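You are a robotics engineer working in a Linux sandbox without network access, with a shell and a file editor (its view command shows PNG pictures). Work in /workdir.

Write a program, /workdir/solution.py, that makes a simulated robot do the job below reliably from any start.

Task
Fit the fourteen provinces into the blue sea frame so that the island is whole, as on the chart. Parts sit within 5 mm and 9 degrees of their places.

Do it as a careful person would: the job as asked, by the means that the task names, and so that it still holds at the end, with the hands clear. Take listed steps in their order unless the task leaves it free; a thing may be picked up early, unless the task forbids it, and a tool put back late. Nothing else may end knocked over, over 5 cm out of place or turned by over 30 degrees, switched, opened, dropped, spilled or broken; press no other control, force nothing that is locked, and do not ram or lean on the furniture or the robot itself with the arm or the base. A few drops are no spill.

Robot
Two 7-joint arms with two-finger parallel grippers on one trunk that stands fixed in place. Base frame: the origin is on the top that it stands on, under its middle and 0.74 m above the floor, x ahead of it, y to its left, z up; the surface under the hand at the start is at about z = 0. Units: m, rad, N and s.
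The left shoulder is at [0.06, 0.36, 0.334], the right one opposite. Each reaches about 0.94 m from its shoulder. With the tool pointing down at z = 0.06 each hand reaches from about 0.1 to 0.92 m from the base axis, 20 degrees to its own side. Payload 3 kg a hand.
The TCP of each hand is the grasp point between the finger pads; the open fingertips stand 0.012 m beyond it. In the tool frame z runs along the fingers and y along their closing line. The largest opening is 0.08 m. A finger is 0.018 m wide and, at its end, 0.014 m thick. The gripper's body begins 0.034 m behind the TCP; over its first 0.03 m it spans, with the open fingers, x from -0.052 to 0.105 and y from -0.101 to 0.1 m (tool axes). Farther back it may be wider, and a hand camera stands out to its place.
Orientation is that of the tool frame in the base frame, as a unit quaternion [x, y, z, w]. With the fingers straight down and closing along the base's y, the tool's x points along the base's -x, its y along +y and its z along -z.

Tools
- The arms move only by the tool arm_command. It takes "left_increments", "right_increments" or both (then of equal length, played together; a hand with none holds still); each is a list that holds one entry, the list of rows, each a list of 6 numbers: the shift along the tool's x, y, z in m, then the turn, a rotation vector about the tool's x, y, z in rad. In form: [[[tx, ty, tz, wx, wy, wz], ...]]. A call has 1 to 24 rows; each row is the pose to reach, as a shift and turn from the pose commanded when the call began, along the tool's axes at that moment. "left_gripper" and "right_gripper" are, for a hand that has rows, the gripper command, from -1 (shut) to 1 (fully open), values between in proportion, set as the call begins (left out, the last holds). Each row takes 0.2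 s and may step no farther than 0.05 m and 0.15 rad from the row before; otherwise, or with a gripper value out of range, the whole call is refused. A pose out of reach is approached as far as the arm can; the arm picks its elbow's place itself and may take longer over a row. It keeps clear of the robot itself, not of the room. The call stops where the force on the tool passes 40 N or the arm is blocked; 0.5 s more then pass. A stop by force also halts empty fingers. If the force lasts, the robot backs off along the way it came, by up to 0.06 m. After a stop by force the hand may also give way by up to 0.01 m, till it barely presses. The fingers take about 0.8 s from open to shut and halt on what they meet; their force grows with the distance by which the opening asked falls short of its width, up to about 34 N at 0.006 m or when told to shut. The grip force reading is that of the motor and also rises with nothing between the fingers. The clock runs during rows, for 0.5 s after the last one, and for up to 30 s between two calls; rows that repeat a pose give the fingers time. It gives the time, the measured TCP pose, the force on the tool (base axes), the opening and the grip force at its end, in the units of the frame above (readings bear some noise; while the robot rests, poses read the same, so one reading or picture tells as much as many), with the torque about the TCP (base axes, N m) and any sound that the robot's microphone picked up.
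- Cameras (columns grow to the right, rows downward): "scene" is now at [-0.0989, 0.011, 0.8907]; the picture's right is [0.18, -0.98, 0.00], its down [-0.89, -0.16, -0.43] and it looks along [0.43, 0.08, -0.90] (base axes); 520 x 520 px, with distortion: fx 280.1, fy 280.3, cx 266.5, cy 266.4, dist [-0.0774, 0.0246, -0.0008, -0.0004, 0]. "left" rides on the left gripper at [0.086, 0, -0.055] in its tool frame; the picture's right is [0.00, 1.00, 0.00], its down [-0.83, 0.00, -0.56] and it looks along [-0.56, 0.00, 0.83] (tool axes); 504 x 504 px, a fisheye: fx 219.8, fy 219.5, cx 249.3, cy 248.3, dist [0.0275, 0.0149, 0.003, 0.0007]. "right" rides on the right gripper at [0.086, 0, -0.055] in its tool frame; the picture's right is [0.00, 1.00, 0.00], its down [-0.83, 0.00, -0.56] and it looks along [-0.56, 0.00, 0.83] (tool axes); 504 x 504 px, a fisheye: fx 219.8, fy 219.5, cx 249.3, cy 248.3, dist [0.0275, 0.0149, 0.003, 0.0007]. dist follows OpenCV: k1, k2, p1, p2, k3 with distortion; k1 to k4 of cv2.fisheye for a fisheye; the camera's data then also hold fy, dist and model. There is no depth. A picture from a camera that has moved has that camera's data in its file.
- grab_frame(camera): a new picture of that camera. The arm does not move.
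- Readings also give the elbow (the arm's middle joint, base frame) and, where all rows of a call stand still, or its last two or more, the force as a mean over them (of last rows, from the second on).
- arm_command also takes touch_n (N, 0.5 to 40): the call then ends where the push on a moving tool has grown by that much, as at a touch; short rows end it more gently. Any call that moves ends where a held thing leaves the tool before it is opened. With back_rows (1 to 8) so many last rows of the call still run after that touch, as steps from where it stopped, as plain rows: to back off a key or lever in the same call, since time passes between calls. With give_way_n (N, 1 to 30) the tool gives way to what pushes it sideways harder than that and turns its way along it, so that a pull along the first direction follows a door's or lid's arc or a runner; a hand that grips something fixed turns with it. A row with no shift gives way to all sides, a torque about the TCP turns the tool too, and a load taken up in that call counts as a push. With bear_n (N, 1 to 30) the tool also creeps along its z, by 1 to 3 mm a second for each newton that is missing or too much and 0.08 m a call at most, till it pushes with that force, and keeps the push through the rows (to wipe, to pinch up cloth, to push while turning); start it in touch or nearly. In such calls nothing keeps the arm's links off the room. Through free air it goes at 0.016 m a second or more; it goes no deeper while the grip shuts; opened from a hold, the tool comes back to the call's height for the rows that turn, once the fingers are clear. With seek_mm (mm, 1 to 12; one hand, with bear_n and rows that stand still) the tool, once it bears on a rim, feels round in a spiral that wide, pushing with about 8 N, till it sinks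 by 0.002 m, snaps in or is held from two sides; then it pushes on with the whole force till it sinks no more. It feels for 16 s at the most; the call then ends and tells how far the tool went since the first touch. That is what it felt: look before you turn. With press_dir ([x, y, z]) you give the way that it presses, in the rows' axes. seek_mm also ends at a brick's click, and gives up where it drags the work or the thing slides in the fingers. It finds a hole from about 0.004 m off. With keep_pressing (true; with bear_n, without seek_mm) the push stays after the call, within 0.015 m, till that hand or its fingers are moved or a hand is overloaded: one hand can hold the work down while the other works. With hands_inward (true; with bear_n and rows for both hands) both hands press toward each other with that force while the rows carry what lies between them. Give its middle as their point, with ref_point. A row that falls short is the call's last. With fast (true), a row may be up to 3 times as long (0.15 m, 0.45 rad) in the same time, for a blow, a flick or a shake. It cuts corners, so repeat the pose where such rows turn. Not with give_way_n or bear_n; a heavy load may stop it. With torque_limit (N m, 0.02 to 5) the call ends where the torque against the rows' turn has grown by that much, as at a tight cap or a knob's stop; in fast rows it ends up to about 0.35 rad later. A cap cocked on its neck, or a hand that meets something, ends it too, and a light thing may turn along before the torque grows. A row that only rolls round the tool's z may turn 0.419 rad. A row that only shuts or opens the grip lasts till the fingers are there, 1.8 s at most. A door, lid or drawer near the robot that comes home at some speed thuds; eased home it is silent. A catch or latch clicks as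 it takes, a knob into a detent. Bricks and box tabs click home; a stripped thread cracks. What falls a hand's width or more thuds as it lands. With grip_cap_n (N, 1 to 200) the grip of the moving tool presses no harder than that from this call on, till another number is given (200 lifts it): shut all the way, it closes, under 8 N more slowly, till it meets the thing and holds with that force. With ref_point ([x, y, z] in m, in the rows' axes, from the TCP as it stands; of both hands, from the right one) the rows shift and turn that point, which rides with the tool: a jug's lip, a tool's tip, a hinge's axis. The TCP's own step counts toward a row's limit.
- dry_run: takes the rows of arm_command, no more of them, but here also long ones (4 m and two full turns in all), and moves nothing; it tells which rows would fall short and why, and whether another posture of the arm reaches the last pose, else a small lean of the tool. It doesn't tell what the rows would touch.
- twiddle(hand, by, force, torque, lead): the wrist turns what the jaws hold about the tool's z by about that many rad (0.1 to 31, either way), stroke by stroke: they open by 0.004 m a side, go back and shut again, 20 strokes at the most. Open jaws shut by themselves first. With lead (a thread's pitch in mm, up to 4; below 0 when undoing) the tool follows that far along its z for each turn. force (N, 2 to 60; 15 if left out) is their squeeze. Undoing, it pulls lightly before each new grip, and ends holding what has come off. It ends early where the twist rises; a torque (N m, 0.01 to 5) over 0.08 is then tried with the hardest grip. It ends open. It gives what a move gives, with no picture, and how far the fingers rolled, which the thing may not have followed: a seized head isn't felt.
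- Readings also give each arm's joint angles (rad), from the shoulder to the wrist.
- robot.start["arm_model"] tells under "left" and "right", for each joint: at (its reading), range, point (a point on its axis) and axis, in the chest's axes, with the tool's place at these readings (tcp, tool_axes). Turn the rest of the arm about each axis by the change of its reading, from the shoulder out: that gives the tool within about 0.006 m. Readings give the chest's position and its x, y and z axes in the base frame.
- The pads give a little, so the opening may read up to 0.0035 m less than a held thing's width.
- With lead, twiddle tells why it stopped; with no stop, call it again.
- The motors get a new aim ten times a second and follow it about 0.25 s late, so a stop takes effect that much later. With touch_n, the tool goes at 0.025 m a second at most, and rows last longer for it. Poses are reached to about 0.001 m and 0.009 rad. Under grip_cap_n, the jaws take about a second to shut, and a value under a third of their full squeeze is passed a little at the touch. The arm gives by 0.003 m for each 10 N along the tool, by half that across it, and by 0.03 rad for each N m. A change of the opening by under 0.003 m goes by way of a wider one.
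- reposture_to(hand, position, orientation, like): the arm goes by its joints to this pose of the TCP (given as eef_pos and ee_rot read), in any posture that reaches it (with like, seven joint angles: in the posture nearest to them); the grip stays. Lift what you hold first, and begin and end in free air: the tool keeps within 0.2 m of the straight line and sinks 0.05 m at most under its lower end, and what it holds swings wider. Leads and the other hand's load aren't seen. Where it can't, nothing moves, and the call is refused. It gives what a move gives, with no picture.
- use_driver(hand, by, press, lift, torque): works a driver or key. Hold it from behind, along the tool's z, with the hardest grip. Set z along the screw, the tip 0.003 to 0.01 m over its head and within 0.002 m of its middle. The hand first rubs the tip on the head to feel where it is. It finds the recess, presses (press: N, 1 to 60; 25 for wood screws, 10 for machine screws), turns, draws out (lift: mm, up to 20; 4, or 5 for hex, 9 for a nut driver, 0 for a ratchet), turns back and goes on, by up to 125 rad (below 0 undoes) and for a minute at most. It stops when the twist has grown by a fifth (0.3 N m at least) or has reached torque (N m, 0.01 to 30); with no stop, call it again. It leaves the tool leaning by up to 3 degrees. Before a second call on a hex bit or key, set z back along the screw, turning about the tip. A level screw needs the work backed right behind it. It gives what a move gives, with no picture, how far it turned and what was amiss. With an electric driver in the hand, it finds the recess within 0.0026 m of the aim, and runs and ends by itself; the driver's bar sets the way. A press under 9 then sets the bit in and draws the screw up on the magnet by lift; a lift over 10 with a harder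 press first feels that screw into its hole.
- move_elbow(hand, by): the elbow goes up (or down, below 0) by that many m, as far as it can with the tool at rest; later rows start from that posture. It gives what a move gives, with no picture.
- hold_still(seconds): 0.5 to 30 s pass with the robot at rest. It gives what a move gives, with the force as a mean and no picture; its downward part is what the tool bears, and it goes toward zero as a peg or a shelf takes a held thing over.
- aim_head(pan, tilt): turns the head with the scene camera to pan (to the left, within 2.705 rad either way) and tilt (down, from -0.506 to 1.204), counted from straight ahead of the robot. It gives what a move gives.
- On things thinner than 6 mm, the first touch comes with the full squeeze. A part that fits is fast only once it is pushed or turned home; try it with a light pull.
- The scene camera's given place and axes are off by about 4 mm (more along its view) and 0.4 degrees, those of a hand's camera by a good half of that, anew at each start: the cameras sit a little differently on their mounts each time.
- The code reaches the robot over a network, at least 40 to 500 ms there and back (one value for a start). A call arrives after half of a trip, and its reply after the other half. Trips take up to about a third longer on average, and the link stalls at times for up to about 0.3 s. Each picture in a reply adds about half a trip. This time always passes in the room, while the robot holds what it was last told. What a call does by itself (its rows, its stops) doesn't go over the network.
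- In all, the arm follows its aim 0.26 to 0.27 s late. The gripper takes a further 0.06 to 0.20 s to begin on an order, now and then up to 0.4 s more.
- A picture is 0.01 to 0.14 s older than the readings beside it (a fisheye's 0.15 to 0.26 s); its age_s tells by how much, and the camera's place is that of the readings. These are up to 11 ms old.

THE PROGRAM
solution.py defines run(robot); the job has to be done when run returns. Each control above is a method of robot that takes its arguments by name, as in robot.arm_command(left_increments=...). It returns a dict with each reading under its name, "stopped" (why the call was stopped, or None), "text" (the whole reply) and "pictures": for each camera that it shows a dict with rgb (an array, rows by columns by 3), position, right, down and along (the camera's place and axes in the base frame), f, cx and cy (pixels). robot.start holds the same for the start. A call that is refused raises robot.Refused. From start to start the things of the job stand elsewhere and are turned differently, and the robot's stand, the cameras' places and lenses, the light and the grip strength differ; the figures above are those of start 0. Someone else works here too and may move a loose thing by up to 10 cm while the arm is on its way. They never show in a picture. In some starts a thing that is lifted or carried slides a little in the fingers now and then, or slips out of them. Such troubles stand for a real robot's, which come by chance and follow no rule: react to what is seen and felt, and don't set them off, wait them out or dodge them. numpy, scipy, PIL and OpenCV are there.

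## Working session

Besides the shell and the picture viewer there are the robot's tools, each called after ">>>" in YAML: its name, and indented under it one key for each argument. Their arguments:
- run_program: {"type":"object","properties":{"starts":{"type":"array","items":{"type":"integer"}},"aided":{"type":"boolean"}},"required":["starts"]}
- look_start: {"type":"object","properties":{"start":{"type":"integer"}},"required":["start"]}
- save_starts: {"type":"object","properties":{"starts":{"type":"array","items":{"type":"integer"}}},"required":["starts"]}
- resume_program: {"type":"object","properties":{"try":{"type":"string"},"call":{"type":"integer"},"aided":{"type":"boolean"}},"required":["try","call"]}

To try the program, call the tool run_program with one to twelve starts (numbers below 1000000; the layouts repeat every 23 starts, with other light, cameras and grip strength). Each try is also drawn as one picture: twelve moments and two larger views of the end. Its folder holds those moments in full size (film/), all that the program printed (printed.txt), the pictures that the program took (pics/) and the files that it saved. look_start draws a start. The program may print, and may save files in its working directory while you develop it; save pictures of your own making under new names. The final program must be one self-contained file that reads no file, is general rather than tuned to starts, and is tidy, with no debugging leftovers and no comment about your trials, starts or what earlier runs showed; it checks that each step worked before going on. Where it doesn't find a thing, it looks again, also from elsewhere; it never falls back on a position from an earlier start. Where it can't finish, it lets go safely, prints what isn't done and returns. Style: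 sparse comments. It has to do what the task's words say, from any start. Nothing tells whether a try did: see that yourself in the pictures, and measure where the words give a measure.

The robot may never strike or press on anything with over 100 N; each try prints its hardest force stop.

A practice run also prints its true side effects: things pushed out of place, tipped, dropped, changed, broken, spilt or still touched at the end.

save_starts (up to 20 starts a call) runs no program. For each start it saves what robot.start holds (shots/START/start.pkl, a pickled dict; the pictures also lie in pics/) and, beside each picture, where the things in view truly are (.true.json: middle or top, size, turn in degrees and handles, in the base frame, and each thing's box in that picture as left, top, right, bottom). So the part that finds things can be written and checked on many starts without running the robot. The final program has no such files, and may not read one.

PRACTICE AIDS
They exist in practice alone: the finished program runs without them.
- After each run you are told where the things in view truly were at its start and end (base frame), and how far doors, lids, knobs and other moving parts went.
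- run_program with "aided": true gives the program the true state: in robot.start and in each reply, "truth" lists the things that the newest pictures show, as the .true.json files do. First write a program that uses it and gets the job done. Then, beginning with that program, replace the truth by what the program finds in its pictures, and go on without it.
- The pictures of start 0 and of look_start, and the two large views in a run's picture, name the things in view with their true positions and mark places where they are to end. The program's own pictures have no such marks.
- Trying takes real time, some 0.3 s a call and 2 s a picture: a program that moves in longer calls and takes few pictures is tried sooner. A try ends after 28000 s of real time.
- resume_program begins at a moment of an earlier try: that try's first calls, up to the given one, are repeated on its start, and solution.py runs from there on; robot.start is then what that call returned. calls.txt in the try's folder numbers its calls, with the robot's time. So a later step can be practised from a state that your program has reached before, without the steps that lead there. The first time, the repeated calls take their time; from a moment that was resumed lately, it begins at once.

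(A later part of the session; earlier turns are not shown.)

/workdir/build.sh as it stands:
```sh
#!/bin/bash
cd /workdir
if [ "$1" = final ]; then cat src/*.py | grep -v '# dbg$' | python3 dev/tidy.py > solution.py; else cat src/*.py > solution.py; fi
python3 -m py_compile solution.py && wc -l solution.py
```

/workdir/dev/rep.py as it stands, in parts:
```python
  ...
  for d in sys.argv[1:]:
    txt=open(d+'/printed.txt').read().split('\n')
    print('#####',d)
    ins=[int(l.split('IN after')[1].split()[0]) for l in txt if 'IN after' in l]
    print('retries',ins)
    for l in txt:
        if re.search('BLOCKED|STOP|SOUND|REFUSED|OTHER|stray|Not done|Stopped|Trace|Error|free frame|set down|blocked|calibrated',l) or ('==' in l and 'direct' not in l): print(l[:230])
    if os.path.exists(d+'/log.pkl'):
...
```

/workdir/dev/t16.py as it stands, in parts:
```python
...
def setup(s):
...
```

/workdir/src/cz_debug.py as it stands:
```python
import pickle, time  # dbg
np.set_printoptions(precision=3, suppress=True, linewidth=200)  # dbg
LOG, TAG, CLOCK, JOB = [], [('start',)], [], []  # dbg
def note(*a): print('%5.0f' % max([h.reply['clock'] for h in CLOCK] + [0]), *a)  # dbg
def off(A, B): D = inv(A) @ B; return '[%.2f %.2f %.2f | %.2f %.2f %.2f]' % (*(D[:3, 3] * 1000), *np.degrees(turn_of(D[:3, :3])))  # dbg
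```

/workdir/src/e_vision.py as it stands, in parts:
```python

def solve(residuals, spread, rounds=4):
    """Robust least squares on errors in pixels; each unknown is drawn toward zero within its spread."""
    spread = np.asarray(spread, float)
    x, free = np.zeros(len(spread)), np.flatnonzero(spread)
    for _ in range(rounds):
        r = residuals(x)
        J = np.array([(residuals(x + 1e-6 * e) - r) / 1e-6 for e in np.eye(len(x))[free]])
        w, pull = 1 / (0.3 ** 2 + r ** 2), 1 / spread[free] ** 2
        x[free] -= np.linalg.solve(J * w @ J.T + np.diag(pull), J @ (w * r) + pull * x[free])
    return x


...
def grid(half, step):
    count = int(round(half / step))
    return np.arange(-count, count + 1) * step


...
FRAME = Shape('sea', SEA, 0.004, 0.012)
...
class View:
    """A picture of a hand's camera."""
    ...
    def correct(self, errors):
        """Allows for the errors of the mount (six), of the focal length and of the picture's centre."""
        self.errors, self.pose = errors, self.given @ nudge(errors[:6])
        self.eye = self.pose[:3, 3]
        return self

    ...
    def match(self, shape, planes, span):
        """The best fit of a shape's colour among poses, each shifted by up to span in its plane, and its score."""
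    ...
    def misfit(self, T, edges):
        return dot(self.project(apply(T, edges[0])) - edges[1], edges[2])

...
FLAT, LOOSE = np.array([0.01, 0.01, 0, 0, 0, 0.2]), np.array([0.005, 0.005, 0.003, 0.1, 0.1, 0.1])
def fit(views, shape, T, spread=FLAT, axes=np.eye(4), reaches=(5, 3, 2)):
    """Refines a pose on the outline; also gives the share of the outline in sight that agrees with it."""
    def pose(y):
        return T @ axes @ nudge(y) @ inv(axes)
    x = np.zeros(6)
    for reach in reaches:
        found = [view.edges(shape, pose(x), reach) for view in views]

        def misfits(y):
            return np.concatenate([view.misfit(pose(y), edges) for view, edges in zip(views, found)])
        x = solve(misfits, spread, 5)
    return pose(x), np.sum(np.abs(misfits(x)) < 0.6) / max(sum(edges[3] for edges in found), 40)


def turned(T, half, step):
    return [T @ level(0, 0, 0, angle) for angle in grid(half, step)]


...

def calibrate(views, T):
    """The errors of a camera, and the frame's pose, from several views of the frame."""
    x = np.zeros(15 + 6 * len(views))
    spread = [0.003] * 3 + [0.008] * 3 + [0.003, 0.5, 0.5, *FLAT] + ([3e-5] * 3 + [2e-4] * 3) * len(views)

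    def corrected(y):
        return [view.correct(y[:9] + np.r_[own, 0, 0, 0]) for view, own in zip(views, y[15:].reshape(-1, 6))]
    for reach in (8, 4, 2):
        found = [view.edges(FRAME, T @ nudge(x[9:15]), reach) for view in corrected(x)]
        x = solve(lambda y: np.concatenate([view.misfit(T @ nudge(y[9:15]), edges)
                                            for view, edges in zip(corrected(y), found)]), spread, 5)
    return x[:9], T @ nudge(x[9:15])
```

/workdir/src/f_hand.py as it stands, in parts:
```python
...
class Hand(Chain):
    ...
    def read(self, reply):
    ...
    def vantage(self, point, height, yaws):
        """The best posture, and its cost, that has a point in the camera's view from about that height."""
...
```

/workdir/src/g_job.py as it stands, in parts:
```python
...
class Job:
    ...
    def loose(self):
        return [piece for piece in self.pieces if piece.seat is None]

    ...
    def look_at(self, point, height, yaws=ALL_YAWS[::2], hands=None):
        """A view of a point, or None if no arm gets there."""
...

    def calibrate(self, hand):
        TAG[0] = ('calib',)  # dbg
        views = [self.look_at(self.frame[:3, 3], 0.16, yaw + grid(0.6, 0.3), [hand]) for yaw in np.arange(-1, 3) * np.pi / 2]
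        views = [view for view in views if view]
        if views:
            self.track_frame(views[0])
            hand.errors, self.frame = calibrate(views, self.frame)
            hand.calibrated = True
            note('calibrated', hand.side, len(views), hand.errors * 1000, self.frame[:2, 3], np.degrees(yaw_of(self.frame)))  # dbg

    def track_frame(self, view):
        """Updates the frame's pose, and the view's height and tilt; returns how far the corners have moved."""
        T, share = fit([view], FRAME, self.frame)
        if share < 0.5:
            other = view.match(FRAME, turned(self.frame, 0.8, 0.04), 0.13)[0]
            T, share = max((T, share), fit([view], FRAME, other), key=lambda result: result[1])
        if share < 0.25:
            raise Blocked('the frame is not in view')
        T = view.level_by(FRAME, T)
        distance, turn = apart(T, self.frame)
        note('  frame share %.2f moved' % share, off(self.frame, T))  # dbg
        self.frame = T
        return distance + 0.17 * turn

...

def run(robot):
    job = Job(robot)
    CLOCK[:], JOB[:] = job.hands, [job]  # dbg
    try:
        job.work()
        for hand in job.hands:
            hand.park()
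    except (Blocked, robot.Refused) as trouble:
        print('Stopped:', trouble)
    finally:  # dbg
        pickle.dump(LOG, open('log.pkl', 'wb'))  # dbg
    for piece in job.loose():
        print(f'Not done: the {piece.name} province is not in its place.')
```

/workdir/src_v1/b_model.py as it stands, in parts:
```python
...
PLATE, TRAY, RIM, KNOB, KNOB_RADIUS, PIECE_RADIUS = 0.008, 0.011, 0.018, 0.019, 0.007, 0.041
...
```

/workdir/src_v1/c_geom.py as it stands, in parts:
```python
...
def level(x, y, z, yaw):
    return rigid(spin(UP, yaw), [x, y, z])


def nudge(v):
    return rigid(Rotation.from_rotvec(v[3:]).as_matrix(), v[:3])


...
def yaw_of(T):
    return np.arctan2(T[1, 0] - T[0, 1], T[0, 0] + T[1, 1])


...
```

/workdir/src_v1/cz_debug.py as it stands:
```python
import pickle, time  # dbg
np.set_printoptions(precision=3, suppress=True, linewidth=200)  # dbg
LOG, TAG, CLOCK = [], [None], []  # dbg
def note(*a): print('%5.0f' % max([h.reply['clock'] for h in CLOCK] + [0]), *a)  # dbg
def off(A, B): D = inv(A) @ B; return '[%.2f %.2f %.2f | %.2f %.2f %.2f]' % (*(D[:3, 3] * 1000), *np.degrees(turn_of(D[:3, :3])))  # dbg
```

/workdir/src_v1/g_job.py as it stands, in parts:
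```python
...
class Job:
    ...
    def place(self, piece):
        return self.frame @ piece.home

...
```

```bash
cd /workdir && python3 dev/v1.py runs/015_start7 46,51,56,61; sed -n '/ 5[01][0-9] /,/ 52[0-9] /p' runs/015_start8/printed.txt | head -0; grep -n -B12 -A8 "BLOCKED" runs/015_start8/printed.txt | grep -v " seat " | cut -c1-220;  grep -n -B3 -A8 "BLOCKED" runs/015_start17/printed.txt | cut -c1-220
```

```text
47.5 ('calib',) left frame 0.21 [340.3549 387.9533] true [337. 390.]
50.8 ('calib',) left frame 0.32 [340.1214 384.7289] true [337. 390.]
54.8 ('calib',) left frame 0.24 [341.6965 386.2989] true [337. 390.]
60.4 ('calib',) left frame 0.29 [342.1589 386.6831] true [337. 390.]
18-   32 survey (0.36, 0) [0.273 0.048 0.399]
19-   32   seen eastern purple [ 0.2   -0.365] 45 0.50
20-   37 survey (0.36, -0.22) [ 0.273 -0.172  0.4  ]
21-   37   seen south-east teal [ 0.217 -0.27 ] -99 0.61
22-   37   seen eastern purple [ 0.201 -0.365] 45 0.60
23-   54   frame share 0.67 moved [-1.72 2.02 -0.00 | 0.00 0.00 0.01]
24-   54 calibrated left 4 [   1.589    0.041   -1.209    2.176    0.675    2.832    1.219 -248.203   74.756] [ 0.371 -0.045] -79.87231543553656
25-   86   frame share 0.59 moved [-0.14 -2.13 0.00 | 0.00 0.00 0.33]
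26-   86 calibrated right 4 [  1.237   1.2    -1.304  -1.551   0.655   0.69    2.127 -98.536  24.93 ] [ 0.371 -0.046] -79.54195577861272
27-   86 == south-east teal left direct 1.82 lean -0.25 [ 0.97   0.739  0.342  1.767  0.022  0.725 -1.824] [ 0.606  0.683  0.398  2.008 -0.004  0.54  -1.766]
28-  107   locate 0.05 0.10 [-26.11 41.46 33.49 | 30.49 6.03 -8.65] [ 0.262 -0.251  0.041]
29-  107   seen south-east teal [ 0.255 -0.209] -90 0.71
30:  107 BLOCKED it is not where it was
31-  109 == south-east teal left direct 0.27 lean 0.00 [ 1.24   0.578  0.     2.012 -0.     0.551 -2.162] [ 1.049  0.625  0.     2.033 -0.     0.484 -2.172]
32-  113   locate 0.80 1.00 [-0.04 -0.58 0.00 | 0.00 0.00 0.10] [ 0.255 -0.209  0.008]
33-  118   grip [-0.16 -0.16 -0.20 | -0.21 0.14 0.01] [0.13 -0.24 -0.50 | -0.21 0.14 -0.10] 0.0126 of 0.0140
34-  122   frame share 0.90 moved [-0.63 1.46 0.00 | 0.00 0.00 -0.34]
35-  122   load 0.75 gap 0.0123 [-0.17 -0.68 2.09 | 0.00 -2.19 -0.04] [-0.17 -0.68 2.09 | 0.00 -2.19 -0.04]
36-  122   play 2.83 [-2.42 2.37 0.00 | 0.00 0.00 -0.19] [0.75 -0.14 0.00 | 0.00 0.00 -0.00]
37-  125   frame share 0.93 moved [0.15 0.03 0.00 | 0.00 0.00 -0.01]
38-  125   load 0.98 gap 0.0123 [-0.39 0.29 0.00 | 0.00 -0.00 0.26] [-0.43 0.31 -0.05 | -0.00 0.79 0.35]
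--
199-  494   above [-0.37 -0.13 9.40 | 0.05 -0.18 0.24]
200-  495   IN after 0 [-0.51 -0.22 4.20 | 0.04 -0.07 0.24] [ 0.5 -0.2  0.2]
201-  496   slid [-0.13 0.48 2.20 | 0.15 -0.05 0.27] [ 0.4 -0.2  0.1]
202-  497   floor [0.10 0.42 -0.10 | 0.05 -0.18 0.23] [-0.1 -0.3  0. ]
203-  503   frame share 0.82 moved [0.14 0.06 0.00 | 0.00 0.00 -0.00]
208-  503 == western purple left direct 3.08 lean 0.30 [ 1.542  0.395 -1.559  2.972  1.095  0.722 -0.142] [ 1.161  0.459 -0.2    2.307 -0.056  0.659 -0.378]
209-  512   locate 0.79 1.00 [1.12 2.42 0.00 | 0.00 0.00 -0.12] [0.289 0.41  0.008]
210-  517   grip [-0.11 0.12 0.31 | -0.13 -0.07 -0.04] [0.22 -0.22 -0.33 | 0.03 -0.12 -0.01] 0.0126 of 0.0140
211:  518 BLOCKED the left arm has no room
212-  529   set down [ 0.22  -0.14   0.008]
213-  532 == western purple left direct 1.51 lean 0.00 [ 1.265  0.428 -0.004  2.294  0.001  0.423  1.684] [ 0.916  0.402  0.     2.491 -0.     0.248 -1.002]
214-  536   locate 0.73 1.00 [-0.40 -1.12 -0.20 | -0.13 0.20 2.16] [ 0.221 -0.141  0.008]
215-  540   grip [0.02 0.33 0.00 | 0.09 0.14 0.04] [0.07 0.24 -0.20 | 0.09 0.14 0.04] 0.0127 of 0.0140
216-  548   frame share 0.92 moved [-0.19 -0.72 0.00 | 0.00 0.00 0.04]
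217-  548   load 0.72 gap 0.0126 [1.16 0.09 0.00 | 0.00 -0.00 0.37] [1.44 0.18 -0.45 | -0.00 0.68 0.64]
218-  548   play 0.90 [-2.24 0.15 0.00 | 0.00 0.00 -0.77] [1.98 -0.83 0.00 | 0.00 0.00 -1.11]
219-  550   frame share 0.90 moved [0.15 0.15 0.00 | 0.00 0.00 -0.01]
219-  642 == western purple left direct 1.94 lean 0.00 [ 0.496  0.325 -0.     2.493  0.     0.324  0.22 ] [ 0.983  0.344 -0.     2.618  0.     0.179 -0.688]
220-  661   locate 0.16 0.14 [-21.55 -5.87 19.20 | -28.61 5.64 14.04] [0.466 0.159 0.027]
221-  661   seen western purple [0.475 0.196] -89 0.74
222:  661 BLOCKED it is not where it was
223-  663 == western purple left direct 1.70 lean 0.00 [ 0.377  0.289 -0.     2.56   0.     0.292  0.659] [ 0.983  0.344 -0.     2.618  0.     0.179 -0.165]
224-  666   locate 0.76 1.00 [0.61 -0.01 0.00 | 0.00 0.00 0.01] [0.475 0.195 0.008]
225-  671   grip [0.01 -0.33 0.00 | 0.16 -0.32 -0.23] [0.06 0.20 -0.10 | 0.08 0.24 -0.23] 0.0123 of 0.0140
226-  676   frame share 0.86 moved [0.21 0.23 0.00 | 0.00 0.00 0.06]
227-  676   load 0.92 gap 0.0123 [0.00 -0.00 0.00 | 0.00 -0.00 -0.76] [0.24 -0.02 -0.35 | -0.00 1.26 -0.79]
228-  676   play 1.05 [-1.99 0.16 0.00 | 0.00 0.00 -0.60] [1.75 -0.33 0.00 | 0.00 0.00 -1.06]
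229-  678   frame share 0.86 moved [-0.27 -0.01 0.00 | 0.00 0.00 -0.01]
230-  678   load 0.83 gap 0.0123 [0.34 0.17 -0.00 | 0.00 -0.00 -0.19] [-0.05 0.04 0.32 | -0.00 1.19 -0.03]
```

View /workdir/dev/m0.png

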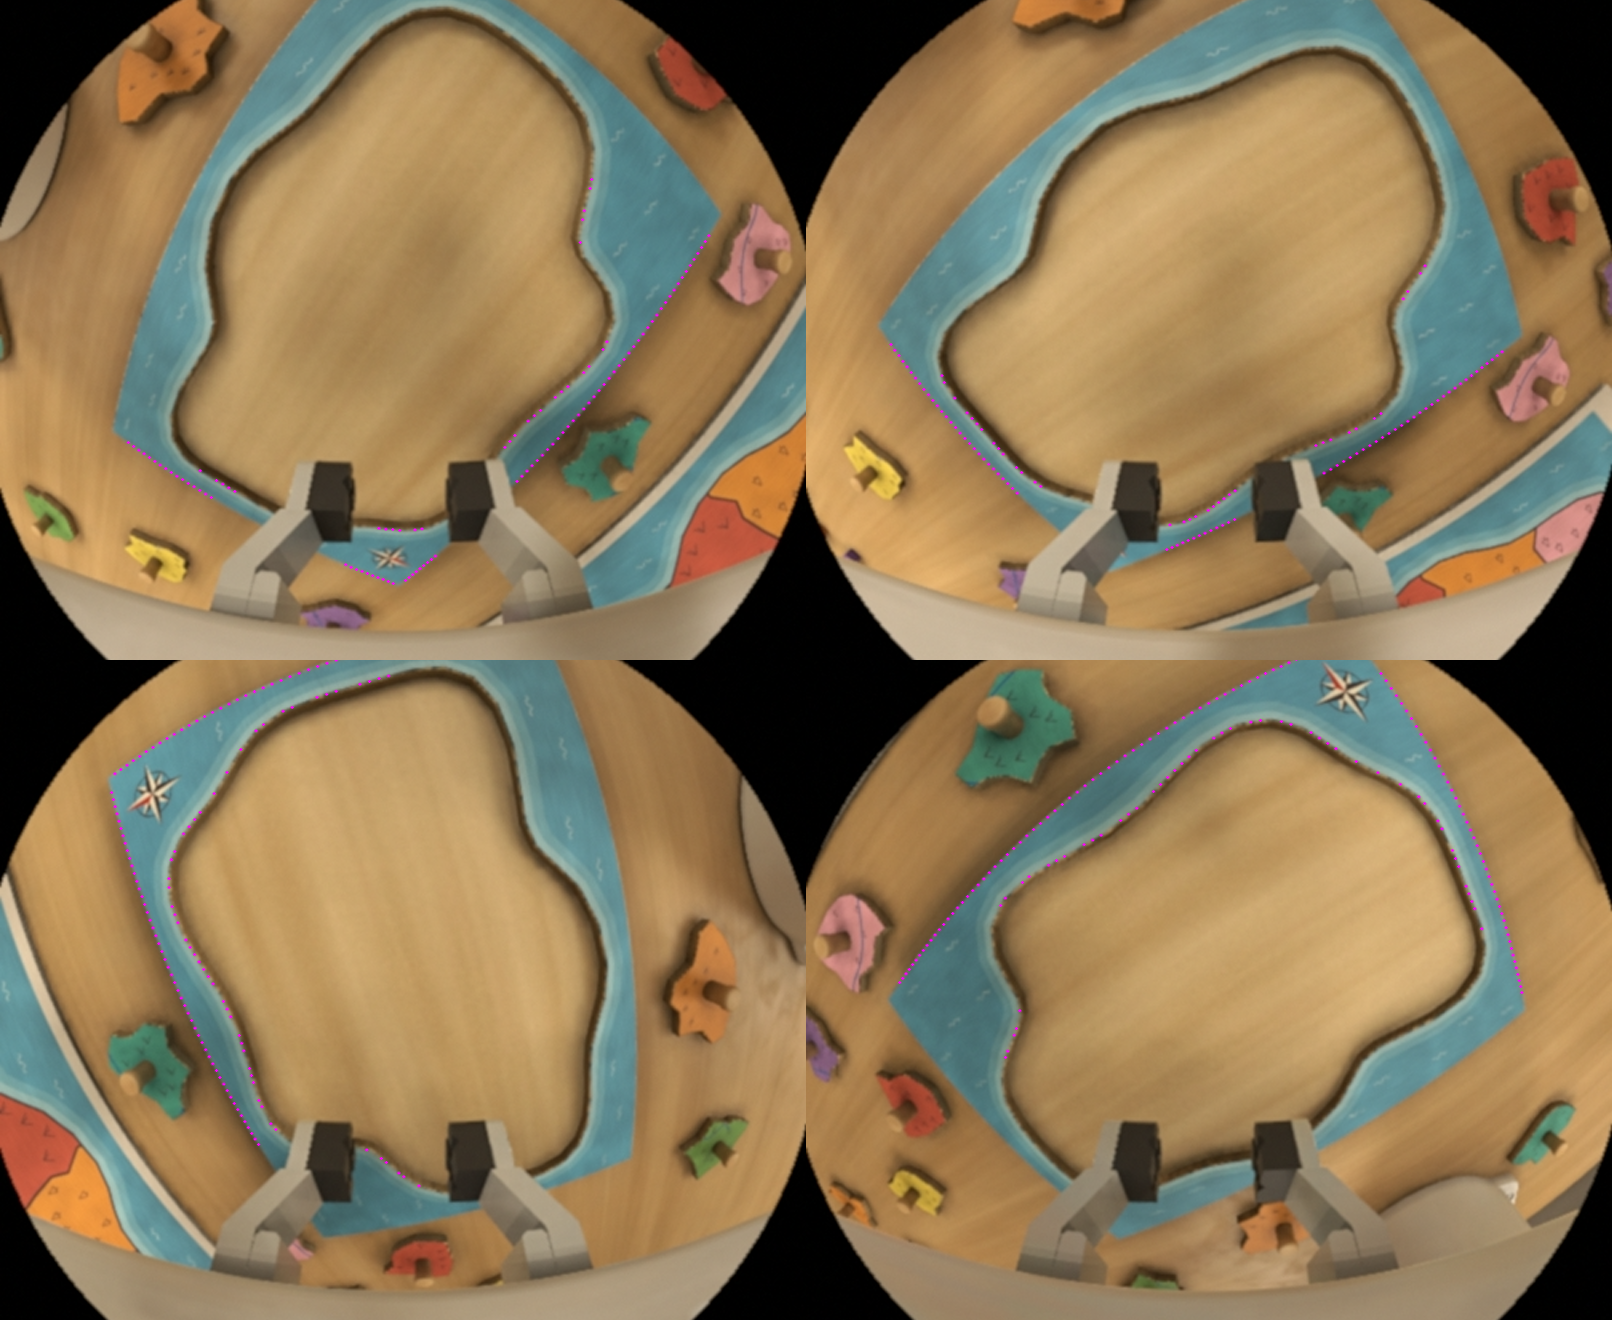

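```bash
cd /workdir && python3 - <<'E'
p='/workdir/src/e_vision.py'; s=open(p).read()
s=s.replace('''def solve(residuals, spread, rounds=4):
    """Robust least squares on errors in pixels; each unknown is drawn toward zero within its spread."""
    spread = np.asarray(spread, float)
    x, free = np.zeros(len(spread)), np.flatnonzero(spread)
    for _ in range(rounds):
''','''def solve(residuals, spread, leeway=0.3):
    """Robust least squares on errors in pixels; each unknown is drawn toward zero within its spread."""
    spread = np.asarray(spread, float)
    x, free = np.zeros(len(spread)), np.flatnonzero(spread)
    for scale in [*np.geomspace(leeway, 0.3, 3), 0.3, 0.3]:
''')
s=s.replace("w, pull = 1 / (0.3 ** 2 + r ** 2)","w, pull = 1 / (scale ** 2 + r ** 2)")
s=s.replace("x = solve(misfits, spread, 5)","x = solve(misfits, spread, max(reach - 5, 0.3))")
a=s.index("def calibrate(views, T):")
s=s[:a]+'''def calibrate(views, T):
    """The errors of a camera and the frame's pose from several views of the frame, and the share that agrees."""
    poses = [fit([view], FRAME, view.match(FRAME, turned(T, 0.8, 0.04), 0.13)[0], LOOSE, reaches=(12, 8, 5, 3))[0]
             for view in views]
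    T = level(*poses[-1][:2, 3], RIM, yaw_of(poses[-1]))
    spread = [0.003] * 3 + [0.008] * 3 + [0.003, 0.5, 0.5, *FLAT] + ([3e-5] * 3 + [2e-4] * 3) * len(views)

    def misfits(y):
        return np.concatenate([view.correct(y[:9] + np.r_[own, 0, 0, 0]).misfit(T @ nudge(y[9:15]), edges)
                               for view, own, edges in zip(views, y[15:].reshape(-1, 6), found)])
    for reach in (3, 2):
        found = [view.edges(FRAME, pose, reach) for view, pose in zip(views, poses)]
        x = solve(misfits, spread, 10)
        share = np.sum(np.abs(misfits(x)) < 0.6) / max(sum(edges[3] for edges in found), 40)
        poses = [T @ nudge(x[9:15])] * len(views)
    return x[:9], poses[0], share


'''
open(p,'w').write(s)
E
cat > dev/t23.py <<'E'
exec(open('/workdir/dev/rep.py').read().rsplit('if __name__',1)[0])
import glob
rng=np.random.default_rng(1)
for d in sys.argv[1:]:
    L=pickle.load(open(d+'/log.pkl','rb'))
    for side in ('left','right'):
        es=[e for e in L if e['tag']==('calib',) and e['side']==side]
        if not es: continue
        later=[e['errors'] for e in L if e['side']==side][-1]
        for k in range(3):
            vs=[View(e['pic'],e['gap'],e['tool']) for e in es]
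            pert=np.zeros(6) if k==0 else rng.normal(0,[.004,.004,.008,.008,.008,.008])
            for v in vs: v.given=v.given@nudge(pert); v.correct(np.zeros(9))
            t=time.time(); x,T,sh=calibrate(vs,es[0]['frame'])
            print(d[5:],side,len(es),(x[:6]+pert)*1e3,x[6:],'%.2f'%sh,T[:2,3]*1e3,'%.1fs'%(time.time()-t),'pert',pert[:3]*1e3 if k else later[:6]*1e3)
E
python3 dev/t23.py runs/015_start7 runs/015_start11 runs/015_start8 runs/014_start6
```

```text
015_start7 left 4 [-0.1099 -0.2063  5.985  -1.9372  3.3694 -0.8016] [ 0.0015  0.055  -0.1783] 1.00 [337.2384 390.7196] 1.7s pert [0. 0. 0. 0. 0. 0.]
015_start7 left 4 [-0.0883 -0.2189  5.9403 -2.1246  3.0958  0.4524] [ 0.0015  0.1036 -0.1188] 1.00 [337.239 390.726] 1.7s pert [1.3823 3.2865 2.6435]
015_start7 left 4 [ 0.0043 -0.2078  6.0019 -1.9187  2.2244  2.3902] [ 0.0015  0.0537 -0.181 ] 1.00 [337.2405 390.7363] 1.4s pert [-2.1478  2.3245  2.9166]
015_start11 left 2 [ 1.9862  2.2448 -0.5062  3.5002 -1.8971 -1.5518] [ 0.0008 -0.0525 -0.0512] 0.91 [145.9804 194.6743] 0.8s pert [ 1.9867  2.2444 -0.5038  3.5099 -1.878  -1.5505]
015_start11 left 2 [ 1.8515  2.2567 -0.546   3.6329 -0.884  -4.4617] [ 0.001  -0.0707 -0.0926] 0.91 [145.9826 194.6753] 0.8s pert [-2.9458 -0.6516 -3.857 ]
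015_start11 left 2 [ 2.1462  2.2105 -0.4391  3.4376 -2.6847  1.5419] [ 0.0008  0.0276 -0.0406] 0.91 [145.9786 194.6742] 0.8s pert [-3.1276 -1.0288  0.0651]
015_start11 right 4 [ 1.9252  1.1255  0.559   1.269  -2.9019  1.996 ] [ 0.0001 -0.2411  0.0844] 0.92 [146.4532 194.6919] 1.8s pert [ 1.9193  1.1212  0.5514  1.2727 -2.9065  1.9676]
015_start11 right 4 [ 1.9136  1.0831  0.6097  1.3574 -2.9056  1.9936] [ 0.0001 -0.2623  0.0508] 0.92 [146.45  194.691] 1.7s pert [-10.8446  -7.5561  -1.3982]
015_start11 right 4 [ 1.951   1.1955  0.4342  1.5404 -2.7447  2.074 ] [ 0.0001 -0.1964  0.0007] 0.92 [146.4562 194.6936] 1.7s pert [ 8.4714 -4.4481 -3.0208]
015_start8 left 4 [ 1.5895  0.0349 -1.2023  2.21    0.6752  2.8453] [ 0.0012 -0.2466  0.0616] 1.00 [371.0076 -45.3328] 1.6s pert [ 1.5886  0.0414 -1.2085  2.1756  0.6745  2.8316]
015_start8 left 4 [ 1.4134  0.0341 -1.2347  2.2701  1.285   0.5245] [ 0.0011 -0.3147  0.0346] 1.00 [370.9973 -45.3261] 1.6s pert [-2.056  -6.5923  1.3397]
015_start8 left 4 [ 1.4145  0.0302 -1.2055  2.2282  1.985  -0.858 ] [ 0.0012 -0.2554  0.0508] 1.00 [370.9913 -45.3213] 1.5s pert [-0.2882 -3.779  -0.7862]
015_start8 right 4 [ 1.2356  1.1998 -1.2815 -1.5239  0.6723  0.6832] [ 0.002  -0.0963  0.0202] 1.00 [370.58   -45.6615] 1.8s pert [ 1.2368  1.2    -1.3045 -1.5508  0.6555  0.6902]
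015_start8 right 4 [ 1.0821  1.2294 -1.304  -1.6429  2.456  -3.9535] [ 0.002  -0.0696  0.0623] 1.00 [370.5777 -45.6604] 1.7s pert [2.375  3.5647 2.5668]
015_start8 right 4 [ 1.2064  1.1923 -1.233  -1.4541 -0.1361  2.5132] [ 0.0019 -0.1343  0.0042] 1.00 [370.5812 -45.6621] 1.6s pert [ 3.5166 -4.2871  7.3157]
014_start6 left 4 [ 0.5159  0.9863  0.3987 -0.3007  4.2588 -3.5365] [ 0.0026 -0.0806 -0.1374] 1.00 [332.5091  21.6675] 1.6s pert [ 0.5135  0.9888  0.3826 -0.3523  4.2027 -3.5299]
014_start6 left 4 [ 0.3535  0.9321  0.3587 -0.5236  5.6089 -7.1587] [ 0.0028 -0.0787 -0.0702] 1.00 [332.5032  21.6761] 1.6s pert [ 0.2164  1.0912 -7.8575]
014_start6 left 4 [ 0.1962  1.0212  0.3505 -0.3147  6.198  -8.3862] [ 0.0029 -0.0265 -0.1171] 1.00 [332.5015  21.6788] 1.7s pert [  0.942    3.0381 -13.1903]
014_start6 right 4 [ 1.619   1.739   8.7037 -3.0485  1.08    2.7776] [ 0.0005 -0.1669 -0.0512] 1.00 [332.8812  21.5024] 1.6s pert [ 1.6077  1.7478  8.6605 -3.1643  1.1101  2.8736]
014_start6 right 4 [ 1.2635  1.8294  8.7085 -2.992   4.5407 -7.3426] [ 0.0005 -0.2183 -0.0655] 1.00 [332.8832  21.4966] 1.7s pert [-3.2433  3.009   2.0276]
014_start6 right 4 [ 1.4363  1.7538  8.691  -3.0008  2.3248 -1.5468] [ 0.0004 -0.2597 -0.0645] 1.00 [332.8821  21.4999] 1.7s pert [-0.44   -1.7833  6.2026]
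```

```bash
cd /workdir && python3 - <<'E'
p='/workdir/src/g_job.py'; s=open(p).read()
a=s.index("    def calibrate(self, hand):"); b=s.index("    def track_frame(self, view):")
s=s[:a]+'''    def calibrate(self, hand):
        """Finds the errors of a hand's camera from views of the frame from four sides."""
        TAG[0] = ('calib',)  # dbg
        for height in (0.16, 0.2, 0.18):
            views = [self.look_at(self.frame[:3, 3], height, side + grid(0.6, 0.3), [hand])
                     for side in np.arange(-1, 3) * np.pi / 2]
            if any(views):
                errors, frame, share = calibrate([view for view in views if view], self.frame)
                note('calibrated', hand.side, sum(map(bool, views)), errors[:6] * 1000, frame[:2, 3], np.degrees(yaw_of(frame)), share)  # dbg
                if share > 0.72:
                    hand.errors, hand.calibrated, self.frame = errors, True, frame
                    return

'''+s[b:]
open(p,'w').write(s)
E
./build.sh; cat > dev/t22.py <<'E'
exec(open('/workdir/dev/t16.py').read().rsplit('if __name__',1)[0])
for s in range(23):
    job=setup(s)
    print(s,job.frame[:2,3],[sum(h.vantage(job.frame[:3,3]*[1,1,0],0.16,side+grid(0.6,0.3))[1] is not None for side in np.arange(-1,3)*np.pi/2) for h in job.hands])
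E
python3 dev/t22.py
```

```text
1432 solution.py
0 [0.337 0.09 ] [4, 4]
1 [0.287 0.24 ] [4, 4]
2 [0.361 0.13 ] [4, 4]
3 [ 0.33  -0.106] [4, 4]
4 [0.337 0.49 ] [4, 2]
5 [ 0.296 -0.032] [4, 4]
6 [0.332 0.021] [4, 4]
7 [0.337 0.39 ] [4, 4]
8 [ 0.371 -0.045] [4, 4]
9 [ 0.35  -0.005] [4, 4]
10 [0.374 0.019] [4, 4]
11 [0.146 0.194] [2, 4]
12 [0.38  0.279] [4, 4]
13 [ 0.37  -0.095] [4, 4]
14 [ 0.335 -0.018] [4, 4]
15 [ 0.287 -0.06 ] [4, 4]
16 [ 0.337 -0.01 ] [4, 4]
17 [ 0.255 -0.021] [4, 4]
18 [0.373 0.088] [4, 4]
19 [0.336 0.41 ] [4, 4]
20 [0.337 0.04 ] [4, 4]
21 [0.366 0.364] [4, 4]
22 [0.335 0.028] [4, 4]
```

```bash
cd /workdir && python3 - <<'E'
p='/workdir/src/g_job.py'; s=open(p).read()
a=s.index("def run(robot):")
s=s[:a]+'''def run(robot):
    job = Job(robot)
    CLOCK[:], JOB[:] = job.hands, [job]  # dbg
    OUT[:] = [open('notes.txt', 'w')]  # dbg
    for step in (job.work, *(hand.park for hand in job.hands)):
        try:
            step()
        except (Blocked, robot.Refused) as trouble:
            print('Stopped:', trouble)
        finally:  # dbg
            pickle.dump(LOG, open('log.pkl', 'wb'))  # dbg
    for piece in job.loose():
        print(f'Not done: the {piece.name} province is not in its place.')
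'''
open(p,'w').write(s)
p='/workdir/src/cz_debug.py'; s=open(p).read()
s=s.replace("LOG, TAG, CLOCK, JOB = [], [('start',)], [], []","LOG, TAG, CLOCK, JOB, OUT = [], [('start',)], [], [], [None]").replace("+ [0]), *a)","+ [0]), *a, file=OUT[0], flush=True)")
open(p,'w').write(s)
p='/workdir/dev/rep.py'; s=open(p).read()
s=s.replace("txt=open(d+'/printed.txt').read().split('\\n')","txt=sum((open(d+f).read().split('\\n') for f in ('/notes.txt','/printed.txt') if os.path.exists(d+f)),[])")
s=s.replace("|calibrated'","|UNSEATED|perched'")
s=s.replace("print('retries',ins)","print('retries',ins,'calib',[l.split()[-1][:4] for l in txt if 'calibrated' in l])")
open(p,'w').write(s)
E
./build.sh
```

```text
1432 solution.py
```

>>> run_program:
  starts: [7,1,4,9,12,13,15,18]
  aided: true

```text
start 7: the program ran to its end; ended at 834 s after 602 calls; force stops 0; side effects: none; picture: runs/016_start7/film.png
truly, at the start (base frame, m): blue sea frame middle [0.337, 0.39, 0.009], turned -90.0 degrees; yellow province piece middle [0.341, 0.68, 0.014], turned -157.0 degrees; green province piece middle [0.145, 0.572, 0.014], turned -61.0 degrees; pink province piece middle [0.623, 0.119, 0.014], turned 81.0 degrees; orange province piece middle [0.174, 0.442, 0.014], turned 49.0 degrees; purple province piece middle [0.476, 0.647, 0.014], turned -9.0 degrees; red province piece middle [0.27, 0.8, 0.014], turned 57.0 degrees; teal province piece middle [0.491, 0.395, 0.014], turned -12.0 degrees; yellow province piece middle [0.287, 0.127, 0.014], turned -119.0 degrees; green province piece middle [0.175, 0.065, 0.014], turned -169.0 degrees; pink province piece middle [0.488, 0.544, 0.014], turned 98.0 degrees; orange province piece middle [0.371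, 0.824, 0.014], turned -156.0 degrees; red province piece middle [0.385, 0.592, 0.014], turned -128.0 degrees; purple province piece middle [0.434, 0.154, 0.014], turned 5.0 degrees; teal province piece middle [0.095, 0.233, 0.014], turned 34.0 degrees; lighthouse lantern middle [0.408, -0.136, 0.011], turned 180.0 degrees
truly, at the end (base frame, m): blue sea frame middle [0.337, 0.39, 0.009], turned -90.0 degrees; yellow province piece middle [0.397, 0.435, 0.025], turned -92.0 degrees; green province piece middle [0.388, 0.382, 0.025], turned -90.0 degrees; pink province piece middle [0.397, 0.325, 0.025], turned -90.0 degrees; orange province piece middle [0.348, 0.479, 0.025], turned -91.0 degrees; purple province piece middle [0.312, 0.429, 0.025], turned -90.0 degrees; red province piece middle [0.355, 0.426, 0.025], turned -91.0 degrees; teal province piece middle [0.332, 0.379, 0.025], turned -89.0 degrees; yellow province piece middle [0.356, 0.351, 0.025], turned -90.0 degrees; green province piece middle [0.357, 0.295, 0.025], turned -90.0 degrees; pink province piece middle [0.293, 0.481, 0.025], turned -90.0 degrees; orange province piece middle [0.277, 0.424, 0.025], turned -90.0 degrees; red province piece middle [0.279, 0.375, 0.025], turned -90.0 degrees; purple province piece middle [0.303, 0.333, 0.025], turned -90.0 degrees; teal province piece middle [0.301, 0.288, 0.025], turned -90.0 degrees

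start 1: the program ran to its end; ended at 982 s after 584 calls; force stops 0; side effects: none; picture: runs/016_start1/film.png
truly, at the start (base frame, m): blue sea frame middle [0.287, 0.24, 0.009], turned -90.0 degrees; yellow province piece middle [0.26, 0.538, 0.014], turned -154.0 degrees; green province piece middle [0.157, 0.472, 0.014], turned -145.0 degrees; pink province piece middle [0.382, 0.012, 0.014], turned -50.0 degrees; orange province piece middle [0.474, -0.122, 0.014], turned -170.0 degrees; purple province piece middle [0.051, 0.513, 0.014], turned 53.0 degrees; red province piece middle [0.241, 0.665, 0.014], turned -177.0 degrees; teal province piece middle [0.546, 0.552, 0.014], turned -37.0 degrees; yellow province piece middle [0.065, 0.186, 0.014], turned -166.0 degrees; green province piece middle [0.113, -0.056, 0.014], turned -45.0 degrees; pink province piece middle [0.386, 0.54, 0.014], turned 137.0 degrees; orange province piece middle [0.405, 0.635, 0.014], turned -9.0 degrees; red province piece middle [0.434, 0.443, 0.014], turned 83.0 degrees; purple province piece middle [0.445, 0.22, 0.014], turned 1.0 degrees; teal province piece middle [0.217, -0.025, 0.014], turned -52.0 degrees; island chart middle [0.591, 0.24, 0.133], turned -90.0 degrees
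truly, at the end (base frame, m): blue sea frame middle [0.287, 0.24, 0.009], turned -90.0 degrees; yellow province piece middle [0.347, 0.286, 0.025], turned -91.0 degrees; green province piece middle [0.338, 0.232, 0.025], turned -90.0 degrees; pink province piece middle [0.347, 0.175, 0.025], turned -90.0 degrees; orange province piece middle [0.297, 0.33, 0.025], turned -91.0 degrees; purple province piece middle [0.263, 0.28, 0.025], turned -90.0 degrees; red province piece middle [0.305, 0.278, 0.025], turned -91.0 degrees; teal province piece middle [0.282, 0.23, 0.025], turned -90.0 degrees; yellow province piece middle [0.306, 0.201, 0.025], turned -90.0 degrees; green province piece middle [0.307, 0.146, 0.025], turned -90.0 degrees; pink province piece middle [0.245, 0.333, 0.025], turned -90.0 degrees; orange province piece middle [0.228, 0.274, 0.025], turned -90.0 degrees; red province piece middle [0.229, 0.225, 0.025], turned -90.0 degrees; purple province piece middle [0.254, 0.183, 0.025], turned -91.0 degrees; teal province piece middle [0.252, 0.138, 0.025], turned -90.0 degrees

start 4: the program ran to its end; ended at 687 s after 530 calls; force stops 0; side effects: none; picture: runs/016_start4/film.png
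truly, at the start (base frame, m): blue sea frame middle [0.337, 0.49, 0.009], turned -90.0 degrees; yellow province piece middle [0.362, 0.793, 0.014], turned 166.0 degrees; green province piece middle [0.259, 0.758, 0.014], turned -87.0 degrees; pink province piece middle [0.486, 0.284, 0.014], turned 74.0 degrees; orange province piece middle [0.207, 0.287, 0.014], turned 124.0 degrees; purple province piece middle [0.479, 0.698, 0.014], turned -36.0 degrees; red province piece middle [0.083, 0.594, 0.014], turned 118.0 degrees; teal province piece middle [0.379, 0.687, 0.014], turned -14.0 degrees; yellow province piece middle [0.401, 0.177, 0.014], turned -121.0 degrees; green province piece middle [0.16, 0.186, 0.014], turned 24.0 degrees; pink province piece middle [0.545, 0.79, 0.014], turned -7.0 degrees; orange province piece middle [0.464, 0.913, 0.014], turned 88.0 degrees; red province piece middle [0.163, 0.761, 0.014], turned 161.0 degrees; purple province piece middle [0.533, 0.158, 0.014], turned 157.0 degrees; teal province piece middle [0.488, 0.449, 0.014], turned -160.0 degrees; lighthouse lantern middle [0.408, -0.036, 0.011], turned 180.0 degrees
truly, at the end (base frame, m): blue sea frame middle [0.337, 0.49, 0.009], turned -90.0 degrees; yellow province piece middle [0.397, 0.536, 0.025], turned -91.0 degrees; green province piece middle [0.388, 0.483, 0.025], turned -90.0 degrees; pink province piece middle [0.397, 0.425, 0.025], turned -91.0 degrees; orange province piece middle [0.348, 0.58, 0.025], turned -91.0 degrees; purple province piece middle [0.313, 0.529, 0.025], turned -90.0 degrees; red province piece middle [0.355, 0.527, 0.025], turned -91.0 degrees; teal province piece middle [0.331, 0.479, 0.025], turned -90.0 degrees; yellow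 province piece middle [0.356, 0.451, 0.025], turned -90.0 degrees; green province piece middle [0.356, 0.396, 0.025], turned -90.0 degrees; pink province piece middle [0.294, 0.582, 0.025], turned -90.0 degrees; orange province piece middle [0.278, 0.523, 0.025], turned -90.0 degrees; red province piece middle [0.28, 0.474, 0.025], turned -90.0 degrees; purple province piece middle [0.303, 0.432, 0.025], turned -90.0 degrees; teal province piece middle [0.302, 0.388, 0.025], turned -90.0 degrees

start 9: the program ran to its end; ended at 689 s after 568 calls; force stops 0; side effects: none; picture: runs/016_start9/film.png
truly, at the start (base frame, m): blue sea frame middle [0.35, -0.005, 0.009], turned -93.0 degrees; yellow province piece middle [0.332, 0.303, 0.014], turned 150.0 degrees; green province piece middle [0.361, 0.464, 0.014], turned 56.0 degrees; pink province piece middle [0.367, -0.341, 0.014], turned -146.0 degrees; orange province piece middle [0.281, -0.222, 0.014], turned -167.0 degrees; purple province piece middle [0.489, 0.313, 0.014], turned 162.0 degrees; red province piece middle [0.63, 0.336, 0.014], turned -81.0 degrees; teal province piece middle [0.317, 0.193, 0.014], turned 3.0 degrees; yellow province piece middle [0.386, -0.228, 0.014], turned 99.0 degrees; green province piece middle [0.139, -0.206, 0.014], turned 14.0 degrees; pink province piece middle [0.465, 0.394, 0.014], turned 176.0 degrees; orange province piece middle [0.157, 0.255, 0.014], turned -17.0 degrees; red province piece middle [0.408, 0.193, 0.014], turned -16.0 degrees; purple province piece middle [0.128, 0.018, 0.014], turned -140.0 degrees; teal province piece middle [0.477, -0.34, 0.014], turned -32.0 degrees; island chart middle [0.587, 0.011,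 0.133], turned -93.0 degrees
truly, at the end (base frame, m): blue sea frame middle [0.35, -0.005, 0.009], turned -93.0 degrees; yellow province piece middle [0.412, 0.038, 0.025], turned -93.0 degrees; green province piece middle [0.4, -0.015, 0.025], turned -93.0 degrees; pink province piece middle [0.406, -0.073, 0.025], turned -94.0 degrees; orange province piece middle [0.365, 0.085, 0.025], turned -95.0 degrees; purple province piece middle [0.327, 0.036, 0.025], turned -93.0 degrees; red province piece middle [0.369, 0.031, 0.025], turned -91.0 degrees; teal province piece middle [0.344, -0.016, 0.025], turned -93.0 degrees; yellow province piece middle [0.366, -0.045, 0.025], turned -94.0 degrees; green province piece middle [0.365, -0.1, 0.025], turned -93.0 degrees; pink province piece middle [0.312, 0.09, 0.025], turned -93.0 degrees; orange province piece middle [0.292, 0.032, 0.025], turned -93.0 degrees; red province piece middle [0.292, -0.018, 0.025], turned -93.0 degrees; purple province piece middle [0.313, -0.06, 0.025], turned -93.0 degrees; teal province piece middle [0.309, -0.105, 0.025], turned -93.0 degrees

start 12: the program ran to its end; ended at 699 s after 543 calls; force stops 0; side effects: none; picture: runs/016_start12/film.png
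truly, at the start (base frame, m): blue sea frame middle [0.38, 0.279, 0.009], turned 0.0 degrees; yellow province piece middle [0.403, 0.595, 0.014], turned 150.0 degrees; green province piece middle [0.165, 0.25, 0.014], turned 12.0 degrees; pink province piece middle [0.193, 0.079, 0.014], turned 22.0 degrees; orange province piece middle [0.044, 0.132, 0.014], turned 169.0 degrees; purple province piece middle [0.297, 0.664, 0.014], turned -106.0 degrees; red province piece middle [0.282, 0.453, 0.014], turned 113.0 degrees; teal province piece middle [0.436, 0.499, 0.014], turned 66.0 degrees; yellow province piece middle [0.334, -0.032, 0.014], turned 163.0 degrees; green province piece middle [0.18, -0.038, 0.014], turned 133.0 degrees; pink province piece middle [0.572, 0.51, 0.014], turned -13.0 degrees; orange province piece middle [0.173, 0.54, 0.014], turned -110.0 degrees; red province piece middle [0.42, 0.77, 0.014], turned 53.0 degrees; purple province piece middle [0.451, 0.05, 0.014], turned -174.0 degrees; teal province piece middle [0.314, 0.096, 0.014], turned 90.0 degrees; island chart middle [0.644, 0.246, 0.133], turned -88.0 degrees
truly, at the end (base frame, m): blue sea frame middle [0.38, 0.279, 0.009], turned 0.0 degrees; yellow province piece middle [0.334, 0.339, 0.025], turned -1.0 degrees; green province piece middle [0.389, 0.329, 0.025], turned -1.0 degrees; pink province piece middle [0.446, 0.338, 0.025], turned -1.0 degrees; orange province piece middle [0.29, 0.29, 0.025], turned -1.0 degrees; purple province piece middle [0.341, 0.255, 0.025], turned -1.0 degrees; red province piece middle [0.343, 0.297, 0.025], turned -1.0 degrees; teal province piece middle [0.392, 0.273, 0.025], turned 0.0 degrees; yellow province piece middle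 [0.419, 0.297, 0.025], turned 0.0 degrees; green province piece middle [0.474, 0.298, 0.025], turned 0.0 degrees; pink province piece middle [0.287, 0.236, 0.025], turned 0.0 degrees; orange province piece middle [0.346, 0.219, 0.025], turned 0.0 degrees; red province piece middle [0.395, 0.221, 0.025], turned 0.0 degrees; purple province piece middle [0.438, 0.245, 0.025], turned -1.0 degrees; teal province piece middle [0.482, 0.243, 0.025], turned 0.0 degrees

start 13: the program ran to its end; ended at 637 s after 520 calls; force stops 0; side effects: none; picture: runs/016_start13/film.png
truly, at the start (base frame, m): blue sea frame middle [0.37, -0.095, 0.009], turned -97.0 degrees; yellow province piece middle [0.411, 0.165, 0.014], turned -169.0 degrees; green province piece middle [0.169, 0.27, 0.014], turned 137.0 degrees; pink province piece middle [0.49, -0.455, 0.014], turned 147.0 degrees; orange province piece middle [0.305, -0.344, 0.014], turned -100.0 degrees; purple province piece middle [0.439, 0.37, 0.014], turned -102.0 degrees; red province piece middle [0.27, 0.28, 0.014], turned -92.0 degrees; teal province piece middle [0.673, 0.161, 0.014], turned -144.0 degrees; yellow province piece middle [0.179, -0.193, 0.014], turned -21.0 degrees; green province piece middle [0.196, -0.065, 0.014], turned 71.0 degrees; pink province piece middle [0.455, 0.254, 0.014], turned 23.0 degrees; orange province piece middle [0.099, 0.131, 0.014], turned 162.0 degrees; red province piece middle [0.501, 0.111, 0.014], turned -125.0 degrees; purple province piece middle [0.437, -0.337, 0.014], turned -14.0 degrees; teal province piece middle [0.282, -0.453, 0.014], turned 89.0 degrees; island chart middle [0.64, -0.163, 0.133], turned -92.0 degrees
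truly, at the end (base frame, m): blue sea frame middle [0.37, -0.095, 0.009], turned -97.0 degrees; yellow province piece middle [0.435, -0.057, 0.025], turned -98.0 degrees; green province piece middle [0.419, -0.11, 0.025], turned -97.0 degrees; pink province piece middle [0.421, -0.168, 0.025], turned -98.0 degrees; orange province piece middle [0.392, -0.007, 0.025], turned -98.0 degrees; purple province piece middle [0.351, -0.053, 0.025], turned -98.0 degrees; red province piece middle [0.393, -0.06, 0.025], turned -99.0 degrees; teal province piece middle [0.363, -0.105, 0.025], turned -97.0 degrees; yellow province piece middle [0.383, -0.136, 0.025], turned -97.0 degrees; green province piece middle [0.379, -0.191, 0.025], turned -97.0 degrees; pink province piece middle [0.339, 0.002, 0.025], turned -98.0 degrees; orange province piece middle [0.315, -0.055, 0.025], turned -97.0 degrees; red province piece middle [0.312, -0.105, 0.025], turned -97.0 degrees; purple province piece middle [0.33, -0.148, 0.025], turned -98.0 degrees; teal province piece middle [0.323, -0.192, 0.025], turned -97.0 degrees; round sand layer middle [0.244, -0.696, 0.006], turned -86.0 degrees

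start 15: the program ran to its end; ended at 589 s after 540 calls; force stops 0; side effects: none; picture: runs/016_start15/film.png
truly, at the start (base frame, m): blue sea frame middle [0.287, -0.06, 0.009], turned -90.0 degrees; yellow province piece middle [0.303, 0.258, 0.014], turned -170.0 degrees; green province piece middle [0.145, 0.237, 0.014], turned 35.0 degrees; pink province piece middle [0.27, -0.351, 0.014], turned 179.0 degrees; orange province piece middle [0.125, -0.02, 0.014], turned -12.0 degrees; purple province piece middle [0.328, 0.341, 0.014], turned 12.0 degrees; red province piece middle [0.413, 0.257, 0.014], turned 108.0 degrees; teal province piece middle [0.25, 0.141, 0.014], turned 10.0 degrees; yellow province piece middle [0.425, -0.417, 0.014], turned -101.0 degrees; green province piece middle [0.158, -0.27, 0.014], turned -82.0 degrees; pink province piece middle [0.577, 0.207, 0.014], turned -5.0 degrees; orange province piece middle [0.356, 0.137, 0.014], turned -15.0 degrees; red province piece middle [0.447, -0.09, 0.014], turned 15.0 degrees; purple province piece middle [0.435, -0.267, 0.014], turned -151.0 degrees; teal province piece middle [0.332, -0.273, 0.014], turned 78.0 degrees; island chart middle [0.597, -0.091, 0.133], turned -91.0 degrees
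truly, at the end (base frame, m): blue sea frame middle [0.287, -0.06, 0.009], turned -90.0 degrees; yellow province piece middle [0.347, -0.014, 0.025], turned -91.0 degrees; green province piece middle [0.338, -0.067, 0.025], turned -90.0 degrees; pink province piece middle [0.347, -0.124, 0.025], turned -89.0 degrees; orange province piece middle [0.298, 0.03, 0.025], turned -91.0 degrees; purple province piece middle [0.262, -0.02, 0.025], turned -91.0 degrees; red province piece middle [0.305, -0.022, 0.025], turned -91.0 degrees; teal province piece middle [0.281, -0.07, 0.025], turned -89.0 degrees; yellow province piece middle [0.305, -0.098, 0.025], turned -89.0 degrees; green province piece middle [0.308, -0.154, 0.025], turned -88.0 degrees; pink province piece middle [0.243, 0.033, 0.025], turned -90.0 degrees; orange province piece middle [0.227, -0.026, 0.025], turned -90.0 degrees; red province piece middle [0.229, -0.076, 0.025], turned -90.0 degrees; purple province piece middle [0.253, -0.118, 0.025], turned -90.0 degrees; teal province piece middle [0.253, -0.162, 0.025], turned -90.0 degrees; round sand layer middle [0.194, -0.646, 0.006], turned -86.0 degrees

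start 18: the program ran to its end; ended at 742 s after 595 calls; force stops 0; side effects: none; picture: runs/016_start18/film.png
truly, at the start (base frame, m): blue sea frame middle [0.373, 0.088, 0.009], turned -89.0 degrees; yellow province piece middle [0.387, 0.41, 0.014], turned 174.0 degrees; green province piece middle [0.185, 0.299, 0.014], turned 1.0 degrees; pink province piece middle [0.488, -0.239, 0.014], turned -109.0 degrees; orange province piece middle [0.184, -0.095, 0.014], turned 79.0 degrees; purple province piece middle [0.192, 0.208, 0.014], turned 91.0 degrees; red province piece middle [0.364, 0.499, 0.014], turned -116.0 degrees; teal province piece middle [0.299, 0.292, 0.014], turned 18.0 degrees; yellow province piece middle [0.275, -0.121, 0.014], turned -96.0 degrees; green province piece middle [0.143, -0.241, 0.014], turned -43.0 degrees; pink province piece middle [0.592, 0.366, 0.014], turned -96.0 degrees; red province piece middle [0.429, 0.326, 0.014], turned -60.0 degrees; purple province piece middle [0.389, -0.14, 0.014], turned -45.0 degrees; teal province piece middle [0.194, 0.061, 0.014], turned 12.0 degrees; island chart middle [0.635, 0.078, 0.133], turned -89.0 degrees
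truly, at the end (base frame, m): blue sea frame middle [0.372, 0.088, 0.009], turned -89.0 degrees; yellow province piece middle [0.431, 0.134, 0.025], turned -91.0 degrees; green province piece middle [0.423, 0.082, 0.025], turned -90.0 degrees; pink province piece middle [0.433, 0.024, 0.025], turned -90.0 degrees; orange province piece middle [0.382, 0.178, 0.025], turned -90.0 degrees; purple province piece middle [0.347, 0.128, 0.025], turned -90.0 degrees; red province piece middle [0.389, 0.125, 0.025], turned -90.0 degrees; teal province piece middle [0.367, 0.078, 0.025], turned -89.0 degrees; yellow province piece middle [0.391, 0.05, 0.025], turned -90.0 degrees; green province piece middle [0.394, -0.006, 0.025], turned -90.0 degrees; pink province piece middle [0.327, 0.18, 0.025], turned -88.0 degrees; orange province piece middle [0.312, 0.122, 0.025], turned -89.0 degrees; red province piece middle [0.315, 0.072, 0.025], turned -89.0 degrees; purple province piece middle [0.34, 0.03, 0.025], turned -89.0 degrees; teal province piece middle [0.339, -0.014, 0.025], turned -89.0 degrees
```

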